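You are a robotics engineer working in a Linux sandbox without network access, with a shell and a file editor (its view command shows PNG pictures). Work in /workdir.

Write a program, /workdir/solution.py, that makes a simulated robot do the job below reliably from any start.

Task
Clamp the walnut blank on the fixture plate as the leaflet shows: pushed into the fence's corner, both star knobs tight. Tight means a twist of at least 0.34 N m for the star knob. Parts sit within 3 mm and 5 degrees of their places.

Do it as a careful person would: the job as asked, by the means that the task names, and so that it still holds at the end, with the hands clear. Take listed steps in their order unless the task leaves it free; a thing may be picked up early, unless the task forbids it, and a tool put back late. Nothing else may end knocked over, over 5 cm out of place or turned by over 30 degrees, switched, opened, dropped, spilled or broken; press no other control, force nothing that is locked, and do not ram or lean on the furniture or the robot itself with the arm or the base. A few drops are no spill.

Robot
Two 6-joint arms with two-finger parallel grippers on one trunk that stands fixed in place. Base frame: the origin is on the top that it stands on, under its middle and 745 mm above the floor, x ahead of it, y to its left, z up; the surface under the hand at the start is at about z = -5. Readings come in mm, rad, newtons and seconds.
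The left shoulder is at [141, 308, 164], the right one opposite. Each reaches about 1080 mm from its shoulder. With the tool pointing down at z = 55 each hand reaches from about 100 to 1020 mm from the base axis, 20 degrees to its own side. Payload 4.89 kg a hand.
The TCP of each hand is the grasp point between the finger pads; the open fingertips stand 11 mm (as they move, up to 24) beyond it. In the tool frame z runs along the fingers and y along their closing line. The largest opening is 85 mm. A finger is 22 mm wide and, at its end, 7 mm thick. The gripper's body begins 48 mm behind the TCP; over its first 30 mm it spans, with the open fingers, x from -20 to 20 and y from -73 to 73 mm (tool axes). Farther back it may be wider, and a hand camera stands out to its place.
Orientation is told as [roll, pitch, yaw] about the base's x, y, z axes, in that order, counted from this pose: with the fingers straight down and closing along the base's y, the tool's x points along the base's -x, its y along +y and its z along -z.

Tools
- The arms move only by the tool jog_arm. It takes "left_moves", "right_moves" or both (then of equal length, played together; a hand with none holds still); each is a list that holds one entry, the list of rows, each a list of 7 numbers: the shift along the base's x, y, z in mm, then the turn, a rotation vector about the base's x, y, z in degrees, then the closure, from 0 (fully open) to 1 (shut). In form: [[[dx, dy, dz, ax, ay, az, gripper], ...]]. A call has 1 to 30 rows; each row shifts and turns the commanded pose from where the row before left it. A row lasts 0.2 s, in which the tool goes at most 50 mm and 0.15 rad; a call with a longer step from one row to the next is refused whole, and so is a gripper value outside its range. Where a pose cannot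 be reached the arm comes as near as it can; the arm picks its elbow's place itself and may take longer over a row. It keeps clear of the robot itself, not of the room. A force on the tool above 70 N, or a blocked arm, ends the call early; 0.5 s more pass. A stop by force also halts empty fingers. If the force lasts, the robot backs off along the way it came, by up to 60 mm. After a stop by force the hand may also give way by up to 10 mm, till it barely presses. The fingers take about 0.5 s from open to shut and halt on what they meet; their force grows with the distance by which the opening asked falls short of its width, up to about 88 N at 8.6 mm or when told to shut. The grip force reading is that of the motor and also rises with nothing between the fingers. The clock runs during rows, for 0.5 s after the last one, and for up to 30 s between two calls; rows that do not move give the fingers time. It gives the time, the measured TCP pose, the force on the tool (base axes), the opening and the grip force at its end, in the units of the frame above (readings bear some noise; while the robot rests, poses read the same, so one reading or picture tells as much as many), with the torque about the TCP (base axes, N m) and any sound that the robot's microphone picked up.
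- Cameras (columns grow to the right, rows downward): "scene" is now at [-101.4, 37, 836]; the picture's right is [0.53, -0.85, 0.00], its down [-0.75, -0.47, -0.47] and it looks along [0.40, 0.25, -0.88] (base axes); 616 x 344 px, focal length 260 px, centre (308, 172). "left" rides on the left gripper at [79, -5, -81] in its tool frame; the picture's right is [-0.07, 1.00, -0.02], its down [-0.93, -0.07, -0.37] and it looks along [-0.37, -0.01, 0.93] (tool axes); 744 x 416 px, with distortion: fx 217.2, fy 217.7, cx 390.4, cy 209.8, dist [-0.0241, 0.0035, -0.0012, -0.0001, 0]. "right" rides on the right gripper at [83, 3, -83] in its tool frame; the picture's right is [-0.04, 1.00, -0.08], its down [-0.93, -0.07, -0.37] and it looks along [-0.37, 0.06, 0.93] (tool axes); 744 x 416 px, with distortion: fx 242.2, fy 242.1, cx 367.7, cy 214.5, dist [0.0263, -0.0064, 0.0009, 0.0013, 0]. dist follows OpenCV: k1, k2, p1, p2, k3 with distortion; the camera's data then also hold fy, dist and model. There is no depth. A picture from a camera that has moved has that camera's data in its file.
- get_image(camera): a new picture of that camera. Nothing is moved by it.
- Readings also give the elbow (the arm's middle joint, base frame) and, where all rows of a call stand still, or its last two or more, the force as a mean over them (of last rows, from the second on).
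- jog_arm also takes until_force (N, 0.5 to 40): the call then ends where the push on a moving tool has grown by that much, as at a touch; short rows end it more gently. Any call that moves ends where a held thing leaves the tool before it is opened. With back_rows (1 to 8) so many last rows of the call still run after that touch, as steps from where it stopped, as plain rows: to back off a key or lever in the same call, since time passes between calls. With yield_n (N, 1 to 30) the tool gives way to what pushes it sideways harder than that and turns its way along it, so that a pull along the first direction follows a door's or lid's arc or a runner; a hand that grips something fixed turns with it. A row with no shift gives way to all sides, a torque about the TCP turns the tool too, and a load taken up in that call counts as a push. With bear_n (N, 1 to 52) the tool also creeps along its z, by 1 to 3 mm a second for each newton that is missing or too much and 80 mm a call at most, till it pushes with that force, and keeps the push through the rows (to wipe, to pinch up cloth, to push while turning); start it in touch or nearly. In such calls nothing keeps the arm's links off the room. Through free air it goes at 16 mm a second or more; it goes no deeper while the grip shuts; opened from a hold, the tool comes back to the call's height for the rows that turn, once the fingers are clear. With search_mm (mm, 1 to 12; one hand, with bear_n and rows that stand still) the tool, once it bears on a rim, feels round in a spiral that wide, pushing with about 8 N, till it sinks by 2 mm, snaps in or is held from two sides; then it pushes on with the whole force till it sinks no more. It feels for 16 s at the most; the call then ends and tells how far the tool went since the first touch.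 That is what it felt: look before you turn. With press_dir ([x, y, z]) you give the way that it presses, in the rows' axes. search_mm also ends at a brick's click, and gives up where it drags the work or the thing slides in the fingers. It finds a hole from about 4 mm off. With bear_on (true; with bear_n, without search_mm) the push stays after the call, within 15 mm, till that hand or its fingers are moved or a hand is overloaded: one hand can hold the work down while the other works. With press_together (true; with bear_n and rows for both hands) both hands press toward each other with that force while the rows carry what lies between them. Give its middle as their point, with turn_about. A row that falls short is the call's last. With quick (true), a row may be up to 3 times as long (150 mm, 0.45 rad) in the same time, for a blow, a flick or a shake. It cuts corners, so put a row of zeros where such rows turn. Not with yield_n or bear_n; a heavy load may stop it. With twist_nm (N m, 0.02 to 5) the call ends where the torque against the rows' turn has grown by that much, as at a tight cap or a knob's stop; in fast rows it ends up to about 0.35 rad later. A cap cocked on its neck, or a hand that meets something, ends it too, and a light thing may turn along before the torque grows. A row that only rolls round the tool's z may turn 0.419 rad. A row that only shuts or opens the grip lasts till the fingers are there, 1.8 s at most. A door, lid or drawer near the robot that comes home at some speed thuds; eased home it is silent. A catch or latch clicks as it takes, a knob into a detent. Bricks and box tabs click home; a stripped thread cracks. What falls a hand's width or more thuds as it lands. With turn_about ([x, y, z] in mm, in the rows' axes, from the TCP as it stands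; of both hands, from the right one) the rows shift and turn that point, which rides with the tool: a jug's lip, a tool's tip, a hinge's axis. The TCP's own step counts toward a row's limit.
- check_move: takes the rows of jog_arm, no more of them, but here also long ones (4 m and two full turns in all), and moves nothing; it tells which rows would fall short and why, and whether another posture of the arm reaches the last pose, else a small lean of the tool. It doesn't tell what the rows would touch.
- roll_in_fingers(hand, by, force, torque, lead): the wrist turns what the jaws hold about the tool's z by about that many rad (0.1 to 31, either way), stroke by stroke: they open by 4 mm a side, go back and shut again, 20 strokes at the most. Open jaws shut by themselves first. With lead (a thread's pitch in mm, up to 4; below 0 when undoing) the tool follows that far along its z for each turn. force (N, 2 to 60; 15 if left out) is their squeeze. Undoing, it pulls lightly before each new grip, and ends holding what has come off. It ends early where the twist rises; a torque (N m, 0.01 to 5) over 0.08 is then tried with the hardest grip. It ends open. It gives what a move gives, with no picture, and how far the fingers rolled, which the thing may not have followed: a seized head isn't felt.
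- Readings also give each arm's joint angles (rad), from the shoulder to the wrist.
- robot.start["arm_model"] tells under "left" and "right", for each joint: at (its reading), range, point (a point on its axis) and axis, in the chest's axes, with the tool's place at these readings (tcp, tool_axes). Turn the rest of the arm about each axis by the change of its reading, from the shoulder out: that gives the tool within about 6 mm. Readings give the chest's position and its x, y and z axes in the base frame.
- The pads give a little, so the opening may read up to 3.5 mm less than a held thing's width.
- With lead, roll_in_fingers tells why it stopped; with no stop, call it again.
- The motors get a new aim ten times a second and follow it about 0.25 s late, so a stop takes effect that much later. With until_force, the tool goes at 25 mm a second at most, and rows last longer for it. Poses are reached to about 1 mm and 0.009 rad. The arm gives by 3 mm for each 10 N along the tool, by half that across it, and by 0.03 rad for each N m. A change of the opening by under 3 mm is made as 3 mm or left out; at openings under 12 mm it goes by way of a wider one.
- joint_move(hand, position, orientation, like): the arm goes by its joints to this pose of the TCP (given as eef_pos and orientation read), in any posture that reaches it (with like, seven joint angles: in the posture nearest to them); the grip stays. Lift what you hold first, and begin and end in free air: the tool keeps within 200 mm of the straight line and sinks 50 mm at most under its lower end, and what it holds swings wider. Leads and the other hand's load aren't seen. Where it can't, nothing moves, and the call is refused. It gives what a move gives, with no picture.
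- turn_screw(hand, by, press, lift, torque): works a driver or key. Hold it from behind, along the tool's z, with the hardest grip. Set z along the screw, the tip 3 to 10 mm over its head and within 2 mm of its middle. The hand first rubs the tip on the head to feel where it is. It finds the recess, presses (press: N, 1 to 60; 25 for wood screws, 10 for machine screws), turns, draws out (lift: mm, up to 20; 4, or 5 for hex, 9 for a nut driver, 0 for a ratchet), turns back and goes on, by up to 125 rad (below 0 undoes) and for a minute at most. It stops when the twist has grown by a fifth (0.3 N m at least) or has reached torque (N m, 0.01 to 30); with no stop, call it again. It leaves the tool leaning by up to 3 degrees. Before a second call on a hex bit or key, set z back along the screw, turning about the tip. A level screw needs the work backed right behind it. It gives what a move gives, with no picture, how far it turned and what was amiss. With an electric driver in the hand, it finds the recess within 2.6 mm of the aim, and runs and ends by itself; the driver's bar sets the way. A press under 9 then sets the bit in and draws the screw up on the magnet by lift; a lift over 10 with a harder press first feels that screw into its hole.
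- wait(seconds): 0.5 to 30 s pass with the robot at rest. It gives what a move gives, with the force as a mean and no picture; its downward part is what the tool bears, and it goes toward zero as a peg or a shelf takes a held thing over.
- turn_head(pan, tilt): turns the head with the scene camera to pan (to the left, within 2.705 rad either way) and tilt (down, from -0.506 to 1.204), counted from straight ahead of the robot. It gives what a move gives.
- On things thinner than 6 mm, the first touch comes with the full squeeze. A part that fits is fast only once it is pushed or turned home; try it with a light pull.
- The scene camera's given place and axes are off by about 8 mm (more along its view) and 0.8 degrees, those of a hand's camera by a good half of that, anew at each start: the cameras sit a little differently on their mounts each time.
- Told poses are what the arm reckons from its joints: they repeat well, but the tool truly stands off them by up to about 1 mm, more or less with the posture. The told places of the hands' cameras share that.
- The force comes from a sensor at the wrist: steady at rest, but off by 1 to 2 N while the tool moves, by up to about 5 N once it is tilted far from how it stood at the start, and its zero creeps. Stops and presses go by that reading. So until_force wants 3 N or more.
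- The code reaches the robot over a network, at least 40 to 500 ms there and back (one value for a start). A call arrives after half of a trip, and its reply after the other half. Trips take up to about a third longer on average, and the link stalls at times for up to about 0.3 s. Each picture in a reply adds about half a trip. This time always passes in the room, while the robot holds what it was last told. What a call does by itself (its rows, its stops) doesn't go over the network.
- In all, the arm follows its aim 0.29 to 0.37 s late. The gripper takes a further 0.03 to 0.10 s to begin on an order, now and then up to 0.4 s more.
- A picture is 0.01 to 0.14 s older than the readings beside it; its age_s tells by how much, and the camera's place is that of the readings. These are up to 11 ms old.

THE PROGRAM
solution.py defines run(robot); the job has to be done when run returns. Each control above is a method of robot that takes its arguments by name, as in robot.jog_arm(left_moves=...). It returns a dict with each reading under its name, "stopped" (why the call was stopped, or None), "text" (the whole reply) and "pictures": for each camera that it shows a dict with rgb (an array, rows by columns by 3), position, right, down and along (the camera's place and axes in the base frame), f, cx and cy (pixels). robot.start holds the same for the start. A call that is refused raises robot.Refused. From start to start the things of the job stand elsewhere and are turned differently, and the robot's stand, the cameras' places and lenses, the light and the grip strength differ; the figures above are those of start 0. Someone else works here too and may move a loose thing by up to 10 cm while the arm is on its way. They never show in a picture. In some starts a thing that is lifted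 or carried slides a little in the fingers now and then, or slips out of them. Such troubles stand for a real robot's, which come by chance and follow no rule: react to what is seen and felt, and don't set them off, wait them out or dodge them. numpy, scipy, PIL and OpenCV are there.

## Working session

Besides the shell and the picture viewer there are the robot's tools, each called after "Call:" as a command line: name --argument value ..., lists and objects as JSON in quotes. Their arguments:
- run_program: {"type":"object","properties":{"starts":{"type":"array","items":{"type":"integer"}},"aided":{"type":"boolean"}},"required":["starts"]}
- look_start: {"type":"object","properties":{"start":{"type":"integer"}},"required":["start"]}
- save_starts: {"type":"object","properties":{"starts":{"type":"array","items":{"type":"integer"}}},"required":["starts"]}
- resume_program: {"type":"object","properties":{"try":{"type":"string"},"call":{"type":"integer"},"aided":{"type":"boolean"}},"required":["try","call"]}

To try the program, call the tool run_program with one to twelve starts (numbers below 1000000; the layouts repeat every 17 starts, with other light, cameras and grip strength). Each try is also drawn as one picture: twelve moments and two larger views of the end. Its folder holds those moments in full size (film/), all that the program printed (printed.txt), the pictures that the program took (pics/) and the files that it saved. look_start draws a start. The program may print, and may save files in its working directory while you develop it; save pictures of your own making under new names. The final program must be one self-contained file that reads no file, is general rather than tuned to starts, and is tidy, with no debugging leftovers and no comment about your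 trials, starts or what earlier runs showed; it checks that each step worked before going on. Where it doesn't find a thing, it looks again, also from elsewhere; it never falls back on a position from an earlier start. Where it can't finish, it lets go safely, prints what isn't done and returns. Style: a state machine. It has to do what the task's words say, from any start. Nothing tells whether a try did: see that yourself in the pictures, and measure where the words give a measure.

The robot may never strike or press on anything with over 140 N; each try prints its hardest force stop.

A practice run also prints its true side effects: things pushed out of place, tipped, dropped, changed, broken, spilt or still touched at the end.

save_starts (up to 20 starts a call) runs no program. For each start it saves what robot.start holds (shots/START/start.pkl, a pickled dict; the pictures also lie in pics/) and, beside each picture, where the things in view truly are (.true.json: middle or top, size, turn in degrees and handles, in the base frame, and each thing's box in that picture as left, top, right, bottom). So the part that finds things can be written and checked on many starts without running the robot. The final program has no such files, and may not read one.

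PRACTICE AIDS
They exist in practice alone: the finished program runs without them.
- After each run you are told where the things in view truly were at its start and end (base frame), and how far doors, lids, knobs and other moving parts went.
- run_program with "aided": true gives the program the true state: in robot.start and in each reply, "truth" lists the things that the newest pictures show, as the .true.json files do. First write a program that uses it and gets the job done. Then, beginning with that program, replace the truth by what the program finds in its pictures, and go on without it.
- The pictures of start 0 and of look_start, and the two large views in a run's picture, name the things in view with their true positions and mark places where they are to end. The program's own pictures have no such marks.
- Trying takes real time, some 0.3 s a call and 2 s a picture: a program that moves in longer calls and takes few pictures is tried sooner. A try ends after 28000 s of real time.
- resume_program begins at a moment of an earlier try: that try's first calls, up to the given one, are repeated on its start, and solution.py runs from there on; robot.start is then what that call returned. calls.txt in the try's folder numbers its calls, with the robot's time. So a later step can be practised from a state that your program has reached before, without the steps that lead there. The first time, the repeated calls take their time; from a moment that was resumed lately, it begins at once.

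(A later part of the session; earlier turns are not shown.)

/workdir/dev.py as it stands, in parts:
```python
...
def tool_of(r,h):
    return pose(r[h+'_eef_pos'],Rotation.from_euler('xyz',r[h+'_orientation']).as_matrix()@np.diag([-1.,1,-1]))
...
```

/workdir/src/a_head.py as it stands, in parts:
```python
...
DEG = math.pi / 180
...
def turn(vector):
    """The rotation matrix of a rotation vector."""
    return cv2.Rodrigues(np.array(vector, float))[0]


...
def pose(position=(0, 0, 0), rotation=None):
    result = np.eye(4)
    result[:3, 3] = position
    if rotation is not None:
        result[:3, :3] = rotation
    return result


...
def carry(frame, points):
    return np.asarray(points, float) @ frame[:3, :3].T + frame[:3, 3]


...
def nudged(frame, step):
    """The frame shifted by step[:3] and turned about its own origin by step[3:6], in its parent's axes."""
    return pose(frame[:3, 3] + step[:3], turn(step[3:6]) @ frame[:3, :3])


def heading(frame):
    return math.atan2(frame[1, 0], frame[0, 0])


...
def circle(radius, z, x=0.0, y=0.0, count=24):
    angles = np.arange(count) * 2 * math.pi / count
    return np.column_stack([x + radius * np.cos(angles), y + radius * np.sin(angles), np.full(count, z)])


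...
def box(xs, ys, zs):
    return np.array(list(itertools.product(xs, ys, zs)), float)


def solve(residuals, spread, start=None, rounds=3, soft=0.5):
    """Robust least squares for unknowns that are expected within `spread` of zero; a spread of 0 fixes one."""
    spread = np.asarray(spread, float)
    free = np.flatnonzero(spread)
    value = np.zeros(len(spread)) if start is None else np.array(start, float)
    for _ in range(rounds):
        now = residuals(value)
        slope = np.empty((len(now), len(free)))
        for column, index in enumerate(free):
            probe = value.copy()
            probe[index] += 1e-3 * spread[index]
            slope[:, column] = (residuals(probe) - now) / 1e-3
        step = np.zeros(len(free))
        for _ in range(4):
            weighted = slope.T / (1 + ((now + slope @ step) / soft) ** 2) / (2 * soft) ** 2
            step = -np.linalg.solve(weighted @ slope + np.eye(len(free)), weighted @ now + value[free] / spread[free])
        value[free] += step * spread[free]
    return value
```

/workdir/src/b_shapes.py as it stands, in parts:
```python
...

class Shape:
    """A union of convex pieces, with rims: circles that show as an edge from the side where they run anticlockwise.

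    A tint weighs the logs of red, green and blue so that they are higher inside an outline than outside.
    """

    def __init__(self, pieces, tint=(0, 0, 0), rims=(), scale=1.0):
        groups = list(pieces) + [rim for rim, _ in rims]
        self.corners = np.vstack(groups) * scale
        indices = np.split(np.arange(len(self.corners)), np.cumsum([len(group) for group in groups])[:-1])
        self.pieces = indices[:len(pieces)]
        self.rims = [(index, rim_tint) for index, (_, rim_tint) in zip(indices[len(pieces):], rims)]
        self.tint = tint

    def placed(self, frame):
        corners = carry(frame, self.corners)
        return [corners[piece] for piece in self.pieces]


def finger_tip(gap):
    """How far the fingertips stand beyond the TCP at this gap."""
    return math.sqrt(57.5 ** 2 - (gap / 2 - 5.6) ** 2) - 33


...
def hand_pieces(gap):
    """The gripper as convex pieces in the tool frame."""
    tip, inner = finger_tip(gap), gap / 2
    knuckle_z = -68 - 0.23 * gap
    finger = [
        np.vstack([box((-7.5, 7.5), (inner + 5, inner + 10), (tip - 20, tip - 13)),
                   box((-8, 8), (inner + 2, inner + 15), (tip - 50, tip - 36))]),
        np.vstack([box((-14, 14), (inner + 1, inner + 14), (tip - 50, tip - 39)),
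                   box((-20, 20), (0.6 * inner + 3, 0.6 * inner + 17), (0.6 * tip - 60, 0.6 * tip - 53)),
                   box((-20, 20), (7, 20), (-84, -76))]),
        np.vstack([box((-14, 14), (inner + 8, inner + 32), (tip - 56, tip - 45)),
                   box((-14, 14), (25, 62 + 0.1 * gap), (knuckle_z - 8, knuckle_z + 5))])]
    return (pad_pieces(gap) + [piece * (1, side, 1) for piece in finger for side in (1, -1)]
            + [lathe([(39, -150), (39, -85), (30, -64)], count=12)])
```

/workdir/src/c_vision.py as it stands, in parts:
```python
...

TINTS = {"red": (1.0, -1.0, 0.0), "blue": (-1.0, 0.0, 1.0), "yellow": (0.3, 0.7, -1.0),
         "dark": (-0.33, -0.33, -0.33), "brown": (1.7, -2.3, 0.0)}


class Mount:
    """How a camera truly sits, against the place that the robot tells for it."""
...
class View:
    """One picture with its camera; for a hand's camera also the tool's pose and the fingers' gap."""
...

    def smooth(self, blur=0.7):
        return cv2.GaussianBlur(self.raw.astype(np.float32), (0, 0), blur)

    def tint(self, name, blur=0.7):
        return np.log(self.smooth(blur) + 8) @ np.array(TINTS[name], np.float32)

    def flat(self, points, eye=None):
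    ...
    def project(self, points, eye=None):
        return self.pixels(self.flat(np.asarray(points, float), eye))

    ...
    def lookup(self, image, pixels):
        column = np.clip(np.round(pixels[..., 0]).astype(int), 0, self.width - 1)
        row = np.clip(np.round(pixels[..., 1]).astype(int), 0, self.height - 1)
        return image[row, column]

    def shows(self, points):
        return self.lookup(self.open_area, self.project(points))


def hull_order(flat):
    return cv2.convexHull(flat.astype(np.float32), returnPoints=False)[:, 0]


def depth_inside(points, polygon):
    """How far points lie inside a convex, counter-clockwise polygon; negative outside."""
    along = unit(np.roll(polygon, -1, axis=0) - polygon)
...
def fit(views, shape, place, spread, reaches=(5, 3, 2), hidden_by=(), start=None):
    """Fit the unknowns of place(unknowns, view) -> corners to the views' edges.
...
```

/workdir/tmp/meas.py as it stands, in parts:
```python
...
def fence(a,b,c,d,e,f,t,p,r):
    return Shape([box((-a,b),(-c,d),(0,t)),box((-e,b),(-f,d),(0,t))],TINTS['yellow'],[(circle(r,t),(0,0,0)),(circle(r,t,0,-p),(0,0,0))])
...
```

View /workdir/tmp/m4.png

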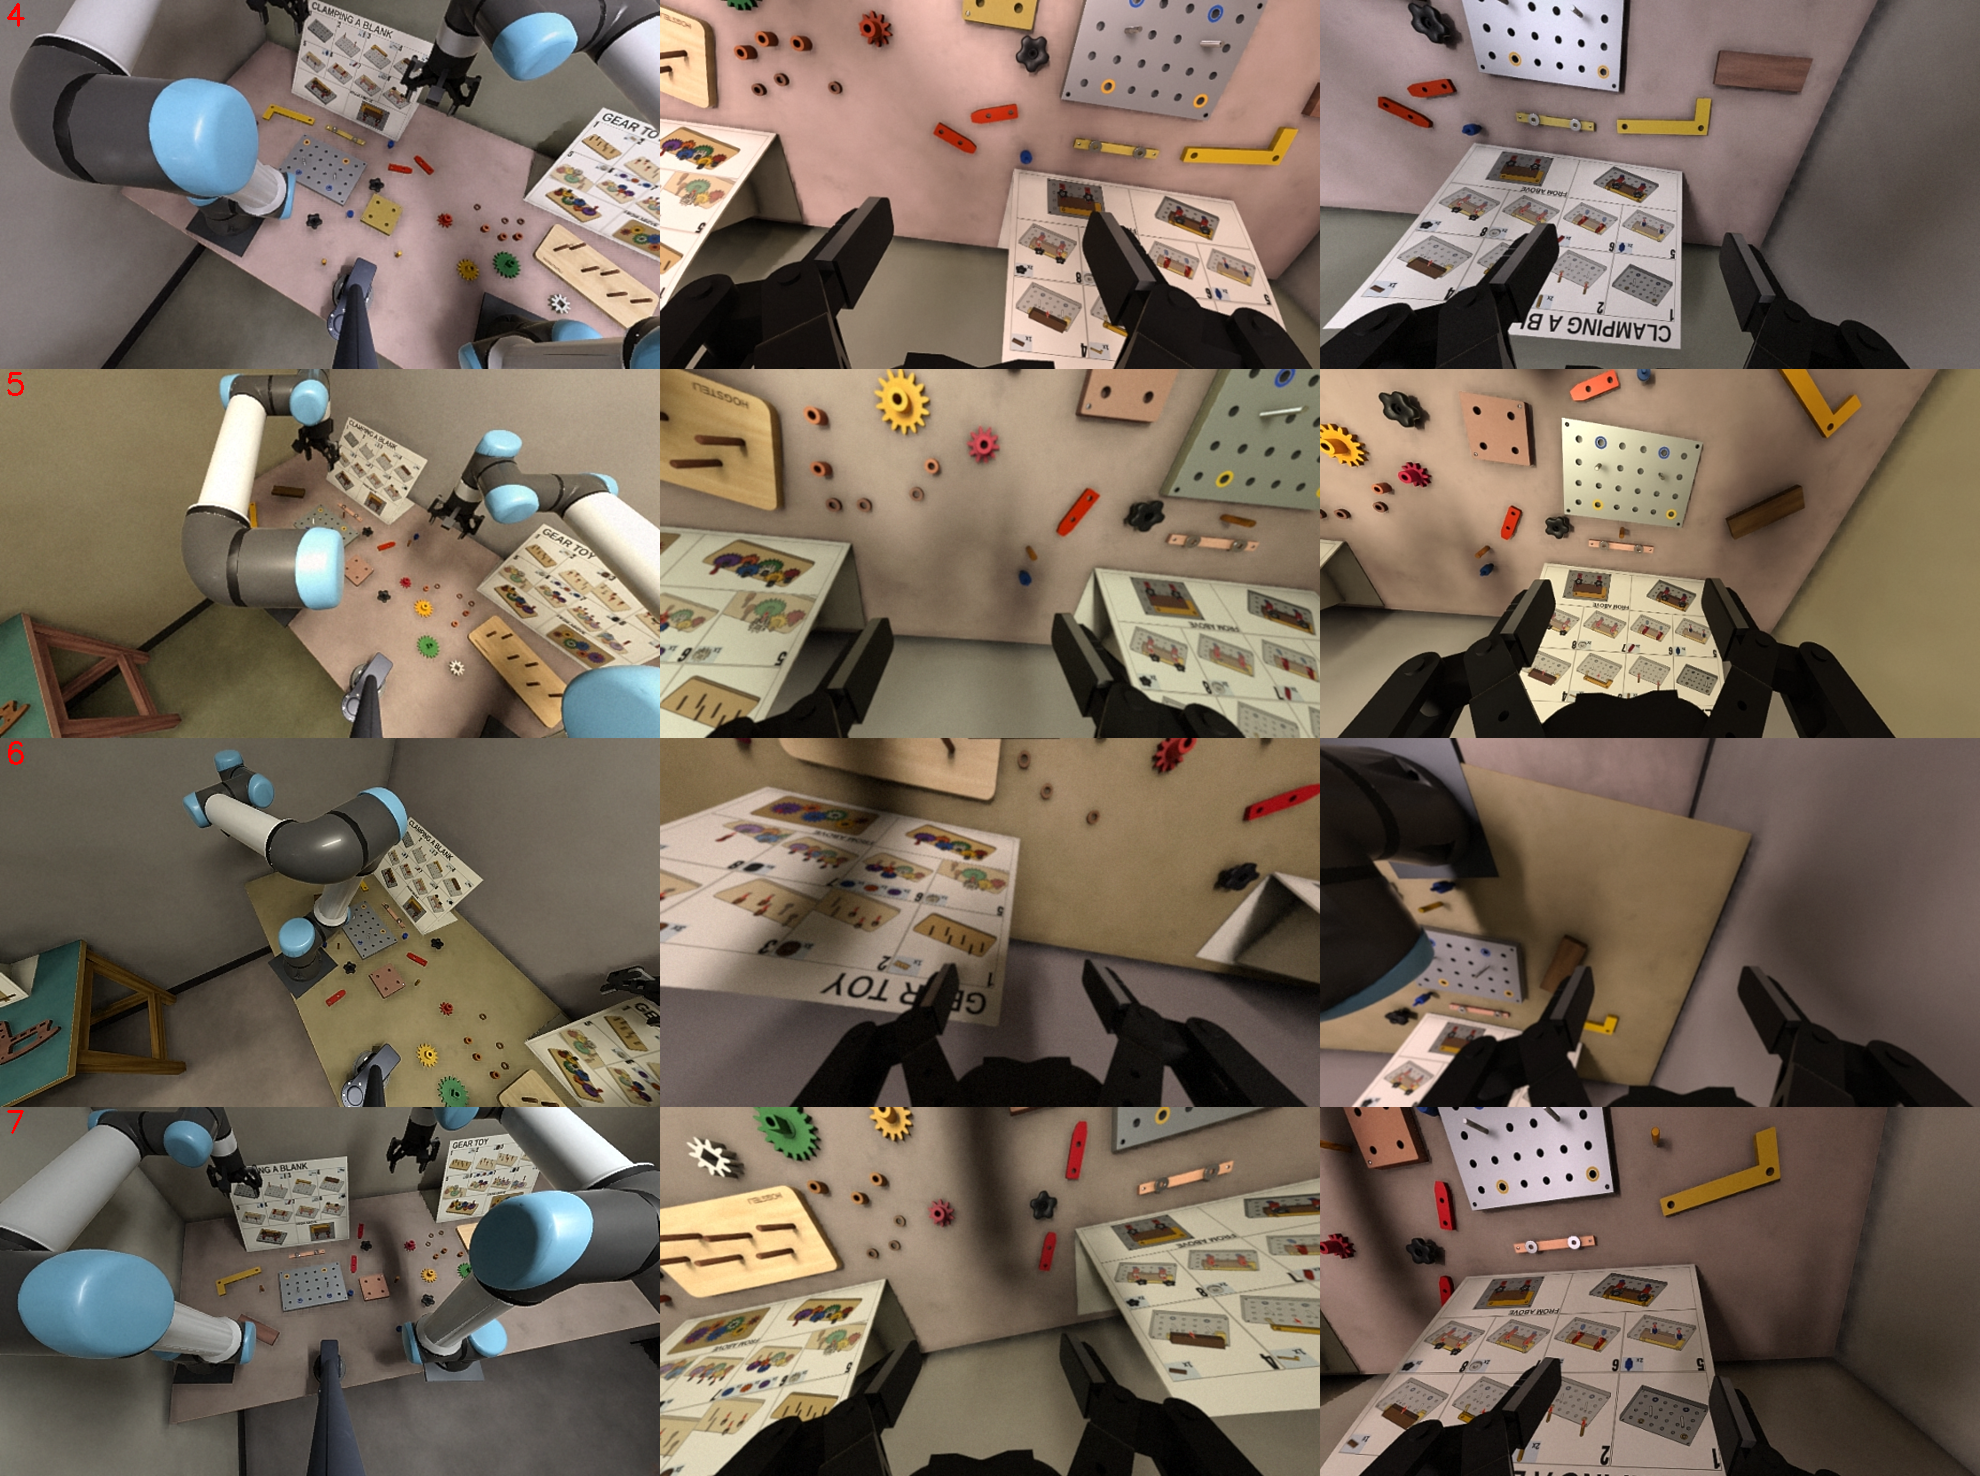

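```bash
cd /workdir && head -c 900 runs/006_start0/calls.txt; echo; head -c 1500 runs/006_start0/printed.txt; echo; cat tmp/pr.py; ./py -c "
import pickle
d=pickle.load(open('shots/0/start.pkl','rb'))
print([k for k in d]); print(d['arm_model']['left'])
p=pickle.load(open('runs/007_start0/probe.pkl','rb'));print(len(p));print(p[0]);print(p[-1])
"; cat runs/007_start0/solution.py | tail -40
```

```text
1 3.0 s jog_arm
2 4.4 s jog_arm
3 5.9 s jog_arm
4 7.0 s wait
5 7.2 s get_image
6 8.5 s jog_arm
7 9.6 s wait
8 9.8 s get_image
9 12.9 s jog_arm
10 14.1 s wait
11 14.2 s get_image
12 17.2 s jog_arm
13 18.3 s wait
14 18.4 s get_image
15 22.2 s jog_arm
16 23.3 s wait
17 23.5 s get_image
18 27.8 s jog_arm
19 28.9 s wait
20 29.1 s get_image
21 30.8 s jog_arm
22 31.9 s wait
23 32.1 s get_image
24 35.6 s jog_arm
25 36.8 s wait
26 36.9 s get_image
27 38.9 s jog_arm
28 40.0 s wait
29 40.2 s get_image
30 41.5 s jog_arm
31 42.6 s wait
32 42.8 s get_image
33 43.9 s jog_arm
34 45.1 s wait
35 45.2 s get_image
36 47.1 s jog_arm
37 48.2 s wait
38 48.4 s get_image
39 50.1 s jog_arm
40 51.2 s wait
41 51.4 s get_image
42 52.7 s jog_arm
43 53.8 s wait
44 54.0 s get_image
45 55.3 s jog_arm
46 56.4 s wait
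47 56.6 s get_image
48 58.3 s jog_arm
49 59.5 s wait
50 59.6 s get_image
51 61.4 s jog_arm
52 62.5 s wait

[ 400 -300  350][0, 0, 0] 3.0 [ 399.9 -299.7  350.6] [0.1 0.  0. ] F [-0.1, -0.2, -0.5] T [0.01, 0.0, 0.01] gap 85.2 0.0 None []
[430 500 200][0, 0, 0] 4.4 [430.  500.7 199.7] [ 0.1 -0.1  0. ] F [0.6, -0.1, 0.0] T [0.04, 0.1, -0.01] gap 85.2 0.0 None []
[430 400 150](0, 0, 0) 5.9 [429.8 399.4 150.3] [0.2 0.  0. ] F [-0.2, 0.0, 0.4] T [-0.01, -0.01, 0.01] gap 85.2 0.1 None []
  wait 7.0 [429.7 399.6 150.3] [0. 0. 0.] F [-0.4, -0.2, 0.3] T [0.03, -0.05, 0.0] gap 85.2 0.0 None []
[400 400 100](0, 0, -12) 8.5 [400.1 400.1  99.7] [ -0.1   0.  -12. ] F [0.9, -0.2, -0.1] T [0.05, 0.13, 0.0] gap 85.2 0.1 None []
  wait 9.6 [399.9 400.1  99.7] [ -0.1   0.1 -12. ] F [0.7, 0.0, 0.0] T [0.02, 0.1, 0.0] gap 85.2 0.1 None []
[370 440 130](0, 0, 70) 12.9 [370.4 439.8 130.3] [-0.2  0.1 69.9] F [-0.3, -0.8, 0.0] T [0.13, -0.05, -0.02] gap 85.2 0.0 None []
  wait 14.1 [370.5 439.8 130.3] [-0.2  0.1 69.8] F [0.0, -0.8, 0.0] T [0.13, -0.01, -0.01] gap 85.2 0.1 None []
[330 400 130](0, 0, 150) 17.2 [330.4 399.4 130.2] [  0.   -0.2 150.4] F [0.3, 0.6, 0.1] T [-0.07, 0.05, -0.01] gap 85.2 0.1 None []
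  wait 18.3 [330.4 399.5 130.2] [  0.   -0.2 150.4] F [0.4, 0.3, -0.1] T [-0.04, 0.08, -0.01] gap 85.2 0.0 None []
[370 440 200](0, 0, 40) 22.2 [370.  440.1 200.1] [ 0.1 -0.1 39.9] F [-0.1, -1.0, -0.2] T [0.14, -0.03, -0.02] gap 85.2 0.1 None []
  wait 23.3 [369.9 440.1 200. ] [ 0.1 -0.1 40. ] F [0.4, -0.6, -0.2] T [0.07, 0.05, -0.02] gap 85.2 0.1 None []
[370 370 130](0, 0, -90) 27.8 [370.  370.5 130.
from dev import *
import re
P=pickle.load(open('runs/007_start0/probe.pkl','rb'))
last=None
for tag,h,poses,t,lo,ro in P:
    m=re.search(r'\(row (\d+): (.*?); short by ([\d.]+) mm and ([\d.]+)',t)
    key=tag[:3] if tag[0]=='own' else tag[:2]
    if key!=last: print();print(key,end=' ')
    last=key
    if not m: print(tag[len(key):],'ok',end='; ');continue
    k=int(m[1])-1;a=poses[k-1][:3,3];b=poses[k][:3,3];p=b-unit(b-a)*float(m[3])
    print(tag[len(key):],('' if k==len(poses)-1 else 'ROW%d'%k),(round(p[0]-60) if tag[0]=='own' else p[:2].round()),'' if 'body' in m[2] else m[2][:28],end='; ')
['stopped', 'text', 'clock', 'left_eef_pos', 'left_orientation', 'left_force', 'left_ft_torque', 'left_finger_gap', 'left_gripper_force', 'left_joint angles', 'left_elbow', 'right_eef_pos', 'right_orientation', 'right_force', 'right_ft_torque', 'right_finger_gap', 'right_gripper_force', 'right_joint angles', 'right_elbow', 'chest position', 'chest axes', 'head pan, tilt', 'pictures', 'arm_model']
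{'at': [-0.62954, -0.1323, 0.0, 1.92964, 1.79786, 1.5708, -0.62902], 'range': [[-2.96706, 2.96706], [-1.65806, 1.95477], [0.0, 0.0], [0.03491, 2.86234], [-1.15192, 4.76475], [-2.96706, 2.96706], [-3.05433, 3.05433]], 'point': [[60.0, 420.0, 0.0], [141.2, 308.5, 0.0], [141.2, 308.5, 0.0], [18.8, 381.3, 421.3], [327.6, 606.3, 333.3], [402.4, 503.6, 333.3], [483.2, 562.5, 233.3]], 'axis': [[0.0, 0.0, -1.0], [-0.5888, 0.8083, 0.0], [0.0, 0.0, 0.0], [-0.5888, 0.8083, 0.0], [0.5888, -0.8083, 0.0], [0.8083, 0.5888, 0.0006], [-0.0005, -0.0004, 1.0]], 'slides': [False, False, False, False, False, False, False], 'tcp': [483.3, 562.6, 91.3], 'tool_axes': [[-1.0, -0.0005, -0.0005], [-0.0005, 1.0, 0.0004], [0.0005, 0.0004, -1.0]]}
159
(('own', 0, 25, 0, 0), 'left', [array([[ -1.,   0.,   0., 460.],
       [  0.,   1.,   0., 286.],
       [  0.,   0.,  -1.,  25.],
       [  0.,   0.,   0.,   1.]]), array([[ -1.,   0.,   0., 120.],
       [  0.,   1.,   0., 286.],
       [  0.,   0.,  -1.,  25.],
       [  0.,   0.,   0.,   1.]])], "left hand would fall short: row 2 (row 2: the arm would meet the robot's body; short by 153.0 mm and 0.0 rad; no clear posture reaches the last pose from here)", {'stopped': None, 'text': "clock: 6.3\nleft_eef_pos: [459.8, 285.8, 329.5]\nleft_orientation: [0.0, 0.0, 0.0]\nleft_force: [0.0, 0.2, -0.7]\nleft_ft_torque: [-0.03, 0.01, -0.01]\nleft_finger_gap: 85.2\nleft_gripper_force: 0.1\nleft_joint angles: [0.0, -0.218, 0.0, 1.808, 1.59, 1.571, 0.0]\nleft_elbow: [-32.0, 413.1, 579.1]\nright_eef_pos: [450.2, -300.1, 400.4]\nright_orientation: [0.0, 0.0, 0.0]\nright_force: [-0.4, 0.3, -0.3]\nright_ft_torque: [-0.06, -0.05, 0.02]\nright_finger_gap: 85.2\nright_gripper_force: 0.1\nright_joint angles: [-0.037, -0.239, 0.0, 1.642, 1.403, 1.571, -0.037]\nright_elbow: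 [-41.0, -408.9, 577.1]\nleft joints allow a turn about the tool's z of: [2.967, -2.967]\nchest position: [-0.0, 0.1, 164.1]\nchest axes: [[1.0, 0.0, 0.0], [0.0, 1.0, 0.0], [0.0, 0.0, 1.0]]\nhead pan, tilt: [0.564, 1.082]", 'clock': 6.3, 'left_eef_pos': [459.8, 285.8, 329.5], 'left_orientation': [0.0, 0.0, 0.0], 'left_force': [0.0, 0.2, -0.7], 'left_ft_torque': [-0.03, 0.01, -0.01], 'left_finger_gap': 85.2, 'left_gripper_force': 0.1, 'left_joint angles': [0.0, -0.218, 0.0, 1.808, 1.59, 1.571, 0.0], 'left_elbow': [-32.0, 413.1, 579.1], 'right_eef_pos': [450.2, -300.1, 400.4], 'right_orientation': [0.0, 0.0, 0.0], 'right_force': [-0.4, 0.3, -0.3], 'right_ft_torque': [-0.06, -0.05, 0.02], 'right_finger_gap': 85.2, 'right_gripper_force': 0.1, 'right_joint angles': [-0.037, -0.239, 0.0, 1.642, 1.403, 1.571, -0.037], 'right_elbow': [-41.0, -408.9, 577.1], "left joints allow a turn about the tool's z of": [2.967, -2.967], 'chest position': [-0.0, 0.1, 164.1], 'chest axes': [[1.0, 0.0, 0.0], [0.0, 1.0, 0.0], [0.0, 0.0, 1.0]], 'head pan, tilt': [0.564, 1.082], 'pictures': {}}, {'stopped': None, 'text': "clock: 2.8\nleft_eef_pos: [483.4, 562.3, 255.3]\nleft_orientation: [0.0, 0.0, 0.0]\nleft_force: [0.2, 0.3, -0.1]\nleft_ft_torque: [-0.05, 0.03, 0.01]\nleft_finger_gap: 85.2\nleft_gripper_force: 0.1\nleft_joint angles: [-0.63, -0.133, 0.0, 1.93, 1.798, 1.571, -0.628]\nleft_elbow: [18.8, 381.1, 584.9]\nright_eef_pos: [449.9, -300.2, 400.4]\nright_orientation: [0.004, -0.002, 0.0]\nright_force: [-0.2, -0.2, -0.3]\nright_ft_torque: [0.0, -0.01, 0.02]\nright_finger_gap: 85.2\nright_gripper_force: 0.1\nright_joint angles: [-0.038, -0.243, 0.0, 1.644, 1.403, 1.567, -0.038]\nright_elbow: [-41.0, -408.9, 577.1]\nright joints allow a turn about the tool's z of: [2.967, -2.967]\nchest position: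 [-0.0, 0.1, 164.1]\nchest axes: [[1.0, -0.0001, 0.0], [0.0001, 1.0, 0.0], [0.0, 0.0, 1.0]]\nhead pan, tilt: [0.564, 1.082]", 'clock': 2.8, 'left_eef_pos': [483.4, 562.3, 255.3], 'left_orientation': [0.0, 0.0, 0.0], 'left_force': [0.2, 0.3, -0.1], 'left_ft_torque': [-0.05, 0.03, 0.01], 'left_finger_gap': 85.2, 'left_gripper_force': 0.1, 'left_joint angles': [-0.63, -0.133, 0.0, 1.93, 1.798, 1.571, -0.628], 'left_elbow': [18.8, 381.1, 584.9], 'right_eef_pos': [449.9, -300.2, 400.4], 'right_orientation': [0.004, -0.002, 0.0], 'right_force': [-0.2, -0.2, -0.3], 'right_ft_torque': [0.0, -0.01, 0.02], 'right_finger_gap': 85.2, 'right_gripper_force': 0.1, 'right_joint angles': [-0.038, -0.243, 0.0, 1.644, 1.403, 1.567, -0.038], 'right_elbow': [-41.0, -408.9, 577.1], "right joints allow a turn about the tool's z of": [2.967, -2.967], 'chest position': [-0.0, 0.1, 164.1], 'chest axes': [[1.0, -0.0001, 0.0], [0.0001, 1.0, 0.0], [0.0, 0.0, 1.0]], 'head pan, tilt': [0.564, 1.082], 'pictures': {}})
(('other', 250, 0, 130), 'left', [array([[ -1.,   0.,   0., 200.],
       [  0.,   1.,   0.,   0.],
       [  0.,   0.,  -1., 250.],
       [  0.,   0.,   0.,   1.]]), array([[  -1.,    0.,    0.,  130.],
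       [   0.,    1.,    0., -100.],
       [   0.,    0.,   -1.,  250.],
       [   0.,    0.,    0.,    1.]]), array([[  -1.,    0.,    0.,  130.],
       [   0.,    1.,    0., -400.],
       [   0.,    0.,   -1.,  250.],
       [   0.,    0.,    0.,    1.]])], 'left hand would fall short: row 3 (row 3: the arm would meet the other arm; short by 189.0 mm and 0.0 rad; no clear posture reaches the last pose from here)', {'stopped': None, 'text': "clock: 13.1\nleft_eef_pos: [459.8, 285.8, 329.5]\nleft_orientation: [0.0, 0.0, 0.0]\nleft_force: [0.3, 0.1, -0.6]\nleft_mean force: [0.28, 0.0, -0.69]\nleft_ft_torque: [-0.02, 0.06, -0.01]\nleft_finger_gap: 33.6\nleft_gripper_force: 0.0\nleft_joint angles: [0.0, -0.218, 0.0, 1.808, 1.59, 1.571, 0.0]\nleft_elbow: [-32.0, 413.1, 579.1]\nright_eef_pos: [450.2, -300.1, 400.4]\nright_orientation: [0.0, 0.0, 0.0]\nright_force: [-0.4, 0.4, -0.4]\nright_mean force: [-0.33, 0.38, -0.27]\nright_ft_torque: [-0.07, -0.04, 0.02]\nright_finger_gap: 85.2\nright_gripper_force: 0.1\nright_joint angles: [-0.037, -0.239, 0.0, 1.642, 1.403, 1.571, -0.037]\nright_elbow: [-41.0, -408.9, 577.1]\nleft joints allow a turn about the tool's z of: [2.967, -2.967]\nchest position: [-0.0, 0.1, 164.1]\nchest axes: [[1.0, 0.0, 0.0], [0.0, 1.0, 0.0], [0.0, 0.0, 1.0]]\nhead pan, tilt: [0.564, 1.082]", 'clock': 13.1, 'left_eef_pos': [459.8, 285.8, 329.5], 'left_orientation': [0.0, 0.0, 0.0], 'left_force': [0.3, 0.1, -0.6], 'left_mean force': [0.28, 0.0, -0.69], 'left_ft_torque': [-0.02, 0.06, -0.01], 'left_finger_gap': 33.6, 'left_gripper_force': 0.0, 'left_joint angles': [0.0, -0.218, 0.0, 1.808, 1.59, 1.571, 0.0], 'left_elbow': [-32.0, 413.1, 579.1], 'right_eef_pos': [450.2, -300.1, 400.4], 'right_orientation': [0.0, 0.0, 0.0], 'right_force': [-0.4, 0.4, -0.4],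 'right_mean force': [-0.33, 0.38, -0.27], 'right_ft_torque': [-0.07, -0.04, 0.02], 'right_finger_gap': 85.2, 'right_gripper_force': 0.1, 'right_joint angles': [-0.037, -0.239, 0.0, 1.642, 1.403, 1.571, -0.037], 'right_elbow': [-41.0, -408.9, 577.1], "left joints allow a turn about the tool's z of": [2.967, -2.967], 'chest position': [-0.0, 0.1, 164.1], 'chest axes': [[1.0, 0.0, 0.0], [0.0, 1.0, 0.0], [0.0, 0.0, 1.0]], 'head pan, tilt': [0.564, 1.082], 'pictures': {}}, {'stopped': None, 'text': "clock: 2.8\nleft_eef_pos: [483.4, 562.3, 255.3]\nleft_orientation: [0.0, 0.0, 0.0]\nleft_force: [0.2, 0.3, -0.1]\nleft_ft_torque: [-0.05, 0.03, 0.01]\nleft_finger_gap: 85.2\nleft_gripper_force: 0.1\nleft_joint angles: [-0.63, -0.133, 0.0, 1.93, 1.798, 1.571, -0.628]\nleft_elbow: [18.8, 381.1, 584.9]\nright_eef_pos: [449.9, -300.2, 400.4]\nright_orientation: [0.004, -0.002, 0.0]\nright_force: [-0.2, -0.2, -0.3]\nright_ft_torque: [0.0, -0.01, 0.02]\nright_finger_gap: 85.2\nright_gripper_force: 0.1\nright_joint angles: [-0.038, -0.243, 0.0, 1.644, 1.403, 1.567, -0.038]\nright_elbow: [-41.0, -408.9, 577.1]\nright joints allow a turn about the tool's z of: [2.967, -2.967]\nchest position: [-0.0, 0.1, 164.1]\nchest axes: [[1.0, -0.0001, 0.0], [0.0001, 1.0, 0.0], [0.0, 0.0, 1.0]]\nhead pan, tilt: [0.564, 1.082]", 'clock': 2.8, 'left_eef_pos': [483.4, 562.3, 255.3], 'left_orientation': [0.0, 0.0, 0.0], 'left_force': [0.2, 0.3, -0.1], 'left_ft_torque': [-0.05, 0.03, 0.01], 'left_finger_gap': 85.2, 'left_gripper_force': 0.1, 'left_joint angles': [-0.63, -0.133, 0.0, 1.93, 1.798, 1.571, -0.628], 'left_elbow': [18.8, 381.1, 584.9], 'right_eef_pos': [449.9, -300.2, 400.4], 'right_orientation': [0.004, -0.002, 0.0], 'right_force': [-0.2, -0.2, -0.3], 'right_ft_torque': [0.0, -0.01, 0.02], 'right_finger_gap':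 85.2, 'right_gripper_force': 0.1, 'right_joint angles': [-0.038, -0.243, 0.0, 1.644, 1.403, 1.567, -0.038], 'right_elbow': [-41.0, -408.9, 577.1], "right joints allow a turn about the tool's z of": [2.967, -2.967], 'chest position': [-0.0, 0.1, 164.1], 'chest axes': [[1.0, -0.0001, 0.0], [0.0001, 1.0, 0.0], [0.0, 0.0, 1.0]], 'head pan, tilt': [0.564, 1.082], 'pictures': {}})
        return s.rows([[*(d/n),*np.degrees(rv/n),s.g]]*n,str(np.round(p,1))+str(rpy),**k)
    def pic(s,tag=''):
        s.upd(s.r.wait(seconds=0.5));s.say('  wait');o=s.r.get_image(camera=s.h)
        LOG.append(dict(tag=tag,hand=s.h,o=o,r=s.o))
        return o
def dump(): pickle.dump(LOG,open('log.pkl','wb'))
import re
def run(robot):
    L=A(robot,'left');R=A(robot,'right')
    R.go([450,-300,400],[0,0,0])
    L.go([460,286,330],[0,0,0])
    out=[]
    def probe(H,poses,tag):
        rows=[];p=H.p;Rr=H.R.as_matrix()@DOWN
        for T in poses:
            rows.append([*map(float,T[:3,3]-p),*map(float,turn_vector(T[:3,:3]@Rr.T)/DEG),H.g]);p=T[:3,3];Rr=T[:3,:3]
        t=robot.check_move(**{H.h+'_moves':[rows]})['text'];out.append((tag,H.h,poses,t,L.o,R.o));return t
    for g in (0,.6):
      L.go(L.p,[0,0,0],g)
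      for z in (25,70,130,220,330):
        for yaw in (0,60,100,160,-60,-100,-160):
            for pitch in ((0,25) if g else (0,)):
                Rr=turn(Y*pitch*DEG)@tool_axes(yaw*DEG)
                probe(L,[pose((460,286,z),Rr),pose((60+60-242*math.sin(pitch*DEG),286,z),Rr)],('own',g,z,yaw,pitch))
    for z in (25,80,200,400):
        for yaw in (-90,0,-170):
            Rr=tool_axes(yaw*DEG)
            probe(L,[pose((300,0,z),Rr),pose((-150,0,z),Rr)],('polex',z,yaw))
            for x in (-100,-40):
                probe(L,[pose((300,100,z),Rr),pose((60,140,z),Rr),pose((x,160,z),Rr),pose((x,0,z),Rr)],('poley',z,yaw,x))
    for z in (25,100,250):
        for yaw in (-90,0):
            for x in (0,60,130):
                Rr=tool_axes(yaw*DEG)
                probe(L,[pose((200,0,z),Rr),pose((x,-100,z),Rr),pose((x,-400,z),Rr)],('other',z,yaw,x))
    pickle.dump(out,open('probe.pkl','wb'))
    L.go([300,50,300],[0,0,-90]);L.go([200,30,250],[0,-30,-170]);L.pic()
    L.go([300,50,300],[0,0,-90]);L.go([450,-50,480],[0,-40,-90]);L.pic()
    R.go([450,-300,400],[0,0,-90]);L.pic()
    dump()
```

```bash
cd /workdir && cat > tmp/t.py <<'E'
import re,numpy as np
np.set_printoptions(precision=1,suppress=True,linewidth=200)
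E=[]
for l in open('runs/006_start0/printed.txt'):
    m=re.match(r'\[([^\]]*)\][\[\(]([^\]\)]*)[\]\)] [\d.]+ \[([^\]]*)\]',l)
    if m: E.append(np.array(m[3].split(),float)-np.array(m[1].split(),float))
E=np.array(E);print(E.std(0),len(E));print(np.cumsum(E,0).T)
print([round(float(np.corrcoef(E[1:,i],E[:-1,i])[0,1]),2) for i in range(3)])
E
./py tmp/t.py
```

```text
[0.3 0.4 0.4] 40
[[-0.1 -0.1 -0.3 -0.2  0.2  0.6  0.6  0.6  0.2  0.8  0.5  0.5  1.   0.5  0.5  1.1  1.3  1.1  1.6  1.7  1.8  2.1  2.   1.9  1.9  1.7  2.1  2.1  2.2  1.8  1.7  2.4  2.3  2.   2.   1.7  1.9  1.6  1.5
   1.6]
 [ 0.3  1.   0.4  0.5  0.3 -0.3 -0.2  0.3 -0.4  0.4  0.   0.4  0.4  0.4  0.2  0.   0.   0.1  0.3  0.2  0.6  0.3  0.8  0.6  0.3  0.7 -0.3 -0.3 -0.2 -0.2  0.4  0.2  0.1 -0.4 -0.5 -0.5 -0.6 -0.8 -0.7
  -1.1]
 [ 0.6  0.3  0.6  0.3  0.6  0.8  0.9  1.3  1.6  1.1  1.6  1.5  1.   1.4  1.9  2.   2.4  2.3  2.2  2.2  2.8  2.9  3.2  2.7  2.3  3.2  3.   2.7  3.2  2.8  2.9  2.9  3.1  2.9  2.8  3.   3.   2.5  2.2
   2.6]]
[-0.23, -0.43, -0.29]
```

```bash
cd /workdir && python3 - <<'E'
import re
s=open('src/c_vision.py').read()
s=s.replace('''TINTS = {"red": (1.0, -1.0, 0.0), "blue": (-1.0, 0.0, 1.0), "yellow": (0.3, 0.7, -1.0),
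         "dark": (-0.33, -0.33, -0.33), "brown": (1.7, -2.3, 0.0)}


''','')
s=s.replace('''    def smooth(self, blur=0.7):
        return cv2.GaussianBlur(self.raw.astype(np.float32), (0, 0), blur)

    def tint(self, name, blur=0.7):
        return np.log(self.smooth(blur) + 8) @ np.array(TINTS[name], np.float32)
''','''    def logs(self):
        return np.log(cv2.GaussianBlur(self.raw.astype(np.float32), (0, 0), 0.7) + 8)
''')
s=s.replace('''    def shows(self, points):
        return self.lookup(self.open_area, self.project(points))
''','''    def shows(self, points):
        return self.lookup(self.open_area, self.project(points))

    def resample(self, points):
        """The logs of the colours at a grid of points, and which of the points are in sight."""
        pixels = self.project(points)
        logs = cv2.remap(self.logs(), pixels.astype(np.float32), None, cv2.INTER_LINEAR,
                         borderMode=cv2.BORDER_REPLICATE)
        return logs, self.lookup(self.open_area, pixels)
''')
open('src/c_vision.py','w').write(s)

s=open('src/a_head.py').read()
s=s.replace('''def solve(''','''def level_grid(xs, ys, z):
    return np.stack([*np.meshgrid(xs, ys, indexing="ij"), np.full((len(xs), len(ys)), float(z))], axis=-1)


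def solve(''')
open('src/a_head.py','w').write(s)

s=open('src/b_shapes.py').read()
s=s.replace('''class Shape:
    """A union of convex pieces, with rims: circles that show as an edge from the side where they run anticlockwise.

    A tint weighs the logs of red, green and blue so that they are higher inside an outline than outside.
    """

    def __init__(self, pieces, tint=(0, 0, 0), rims=(), scale=1.0):''','''# A tint weighs the logs of red, green and blue so that their sum is higher inside an outline than outside.
RED, BLUE, YELLOW, BROWN = (1.0, -1.0, 0.0), (-1.0, 0.0, 1.0), (0.3, 0.7, -1.0), (1.7, -2.3, 0.0)
DARK, BRIGHT, ANY_TINT = (-0.33, -0.33, -0.33), (0.33, 0.33, 0.33), (0.0, 0.0, 0.0)


class Shape:
    """A union of convex pieces, with rims: circles that show as an edge from the side where they run anticlockwise."""

    def __init__(self, pieces, tint=ANY_TINT, rims=(), scale=1.0):''')
s=s.replace('''np.vstack([box((-7.5, 7.5), (inner + 5, inner + 10), (tip - 20, tip - 13)),''','''np.vstack([box((-7.5, 7.5), (inner + 5, inner + 13), (tip - 20, tip - 7)),''')
s=s.replace('''def finger_tip(gap):''','''# The kit at a hole pitch of 40. The plate's frame lies in the middle of its top, with x toward the fence.
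PLATE_SIZE, HOLE_DEPTH, STUD_HEIGHT = np.array([180.0, 260.0, 20.0]), 14.6, 41.1
HOLES = list(itertools.product(range(-60, 61, 40), range(-100, 101, 40)))
PIN_HOLES, STUDS, POST_HOLES = [(60, 100), (60, -60)], [(-20, 60), (-20, -60)], [(-60, 60), (-60, -60)]
PLAIN_HOLES = [hole for hole in HOLES if hole not in PIN_HOLES + STUDS + POST_HOLES]
PLATE_MARKS = Shape([], rims=[(circle(6.1, 0, *hole), DARK) for hole in PLAIN_HOLES]
                    + [(circle(11, 0, *hole), YELLOW) for hole in PIN_HOLES]
                    + [(circle(11, 0, *hole), BLUE) for hole in POST_HOLES])
LEAFLET = Shape([np.array([(-91.6, -199.5, 6), (-91.6, 199.5, 6), (51.6, 199.5, 252), (51.6, -199.5, 252)])], BRIGHT)


def finger_tip(gap):''')
open('src/b_shapes.py','w').write(s)
E
cat > src/d_find.py <<'E'
# ---------------------------------------------------------------- finding the plate

def spots(image, size):
    """How much an image stands out from its surroundings, in spots of about this size."""
    return cv2.GaussianBlur(image, (0, 0), 0.3 * size) - cv2.GaussianBlur(image, (0, 0), 0.9 * size)


def peaks(image, floor, size, most):
    """The indices of the highest local maxima."""
    found = np.argwhere((image > floor) & (image == cv2.dilate(image, np.ones((size, size), np.uint8))))
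    return found[np.argsort(-image[tuple(found.T)])[:most]]


def find_plate(view):
    """The plate's pose and the kit's scale from one view, or None. Any two dark spots may be the pins' holes."""
    cell, top = 2.0, 14.0
    grid = level_grid(np.arange(0, 700, cell), np.arange(-650, 850, cell), top)
    logs, seen = view.resample(grid)
    dark, yellow, blue = (spots(logs @ np.float32(tint), size / cell) * seen
                          for tint, size in ((DARK, 10), (YELLOW, 18), (BLUE, 18)))
    holes = peaks(dark, 0.06, 7, 250) @ (1, 1j)
    first, second = (np.ravel(side) for side in np.meshgrid(holes, holes))
    twist = (first - second) / (complex(*PIN_HOLES[0]) - complex(*PIN_HOLES[1]))
    likely = np.abs(np.abs(twist) * cell - 0.96) < 0.12
    first, twist = first[likely], twist[likely]
    middle = first - twist * complex(*PIN_HOLES[0])

    def evidence(image, places, enough):
        at = middle[:, None] + twist[:, None] * (np.array(places) @ (1, 1j))
        rows, columns = (np.clip(np.round(part).astype(int), 0, size - 1)
                         for part, size in zip((at.real, at.imag), image.shape))
        return np.clip(image[rows, columns] / enough, 0, 1).mean(axis=1)

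    merit = 2 * evidence(dark, PLAIN_HOLES, 0.12) + evidence(yellow, PIN_HOLES, 0.1) + evidence(blue, POST_HOLES, 0.1)
    if not np.any(merit > 2.9):
        return None
    best = merit.argmax()
    scale = abs(twist[best]) * cell
    plate = pose(grid[0, 0] + cell * np.array([middle[best].real, middle[best].imag, 0]), turn(Z * np.angle(twist[best])))
    step, support = fit([view], PLATE_MARKS, lambda trial, _: carry(nudged(plate, trial), PLATE_MARKS.corners * (scale + trial[6])),
                        [5, 5, 0, 0.01, 0.01, 0.04, 0.03], (3, 2, 2))
    return (nudged(plate, step), scale + step[6]) if support > 0.5 else None


E
cat > tmp/t.py <<'E'
from dev import *
import json
for s in sorted(int(p.split('/')[1]) for p in glob.glob('shots/*')):
    d=pickle.load(open(f'shots/{s}/start.pkl','rb'));o=[]
    for h in('scene','left','right'):
        v=View(d['pictures'][h],Mount(),*((tool_of(d,h),85.2) if h!='scene' else ()))
        r=find_plate(v)
        o.append('%-30s'%('-' if r is None else '%s %.1f %.3f'%(r[0][:2,3].round(),heading(r[0])/DEG,r[1])))
    print('%6d %2d'%(s,s%17),*o)
E
time ./py tmp/t.py | sort -k2 -n
```

```text
     0  0 -                              [362. 415.] -12.4 0.916        [370. 401.] -12.5 0.914       
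    17  0 -                              [361. 402.] -12.1 0.936        [368. 412.] -12.6 0.932       
     1  1 -                              [394. 481.] -6.1 0.983         [388. 486.] -5.9 0.987        
    18  1 -                              [383. 478.] -6.5 0.991         [389. 495.] -6.5 0.994        
     2  2 -                              -                              -                             
    19  2 -                              [330. 440.] -5.6 0.930         -                             
     3  3 -                              [349. 519.] -3.5 0.927         -                             
    20  3 -                              -                              -                             
     4  4 [314. 241.] -5.2 0.930         -                              [303. 236.] -3.6 0.926        
    21  4 [304. 233.] -4.0 0.898         [316. 240.] -4.1 0.930         -                             
100015  4 [308. 229.] -4.2 0.906         -                              -                             
     5  5 -                              [377. 489.] -6.9 0.944         -                             
    22  5 -                              [375. 501.] -6.9 0.932         [377. 486.] -7.3 0.964        
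     6  6 [364. 375.] -13.0 0.956        [348. 383.] -13.5 0.928        -                             
    23  6 [365. 368.] -13.4 0.929        [351. 379.] -13.3 0.919        -                             
     7  7 [329.  65.] 10.4 0.945         -                              -                             
    24  7 [305.  64.] 10.0 0.932         -                              -                             
     8  8 [336.  47.] -4.4 0.947         -                              -                             
    25  8 [340.  59.] -5.5 0.938         -                              -                             
     9  9 -                              -                              -                             
    26  9 -                              -                              [235. 398.] -3.5 0.946        
    10 10 [308.  40.] 1.0 0.961          -                              -                             
    27 10 [318.  36.] 0.9 0.968          -                              -                             
    11 11 -                              -                              [343.  99.] -2.4 0.944        
    28 11 [355. 104.] -2.0 0.942         -                              -                             
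    12 12 -                              [373. 441.] -9.7 0.964         [366. 428.] -9.7 0.917        
    29 12 -                              [380. 430.] -9.7 0.970         -                             
    13 13 [303. 188.] -5.6 0.951         -                              -                             
    30 13 [336. 201.] -4.4 0.950         [323. 188.] -5.8 0.977         -                             
    14 14 -                              [399. 383.] -14.7 0.978        [396. 383.] -14.7 0.962       
    31 14 [397. 385.] -15.2 0.977        -                              [398. 380.] -14.6 0.950       
    15 15 -                              -                              -                             
    32 15 -                              -                              -                             
    49 15 -                              -                              -                             
    66 15 -                              -                              -                             
    16 16 -                              -                              -                             
    33 16 -                              [335. 362.] -10.4 0.927        -                             
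real	0m4.469s
user	0m3.813s
sys	0m0.520s
```

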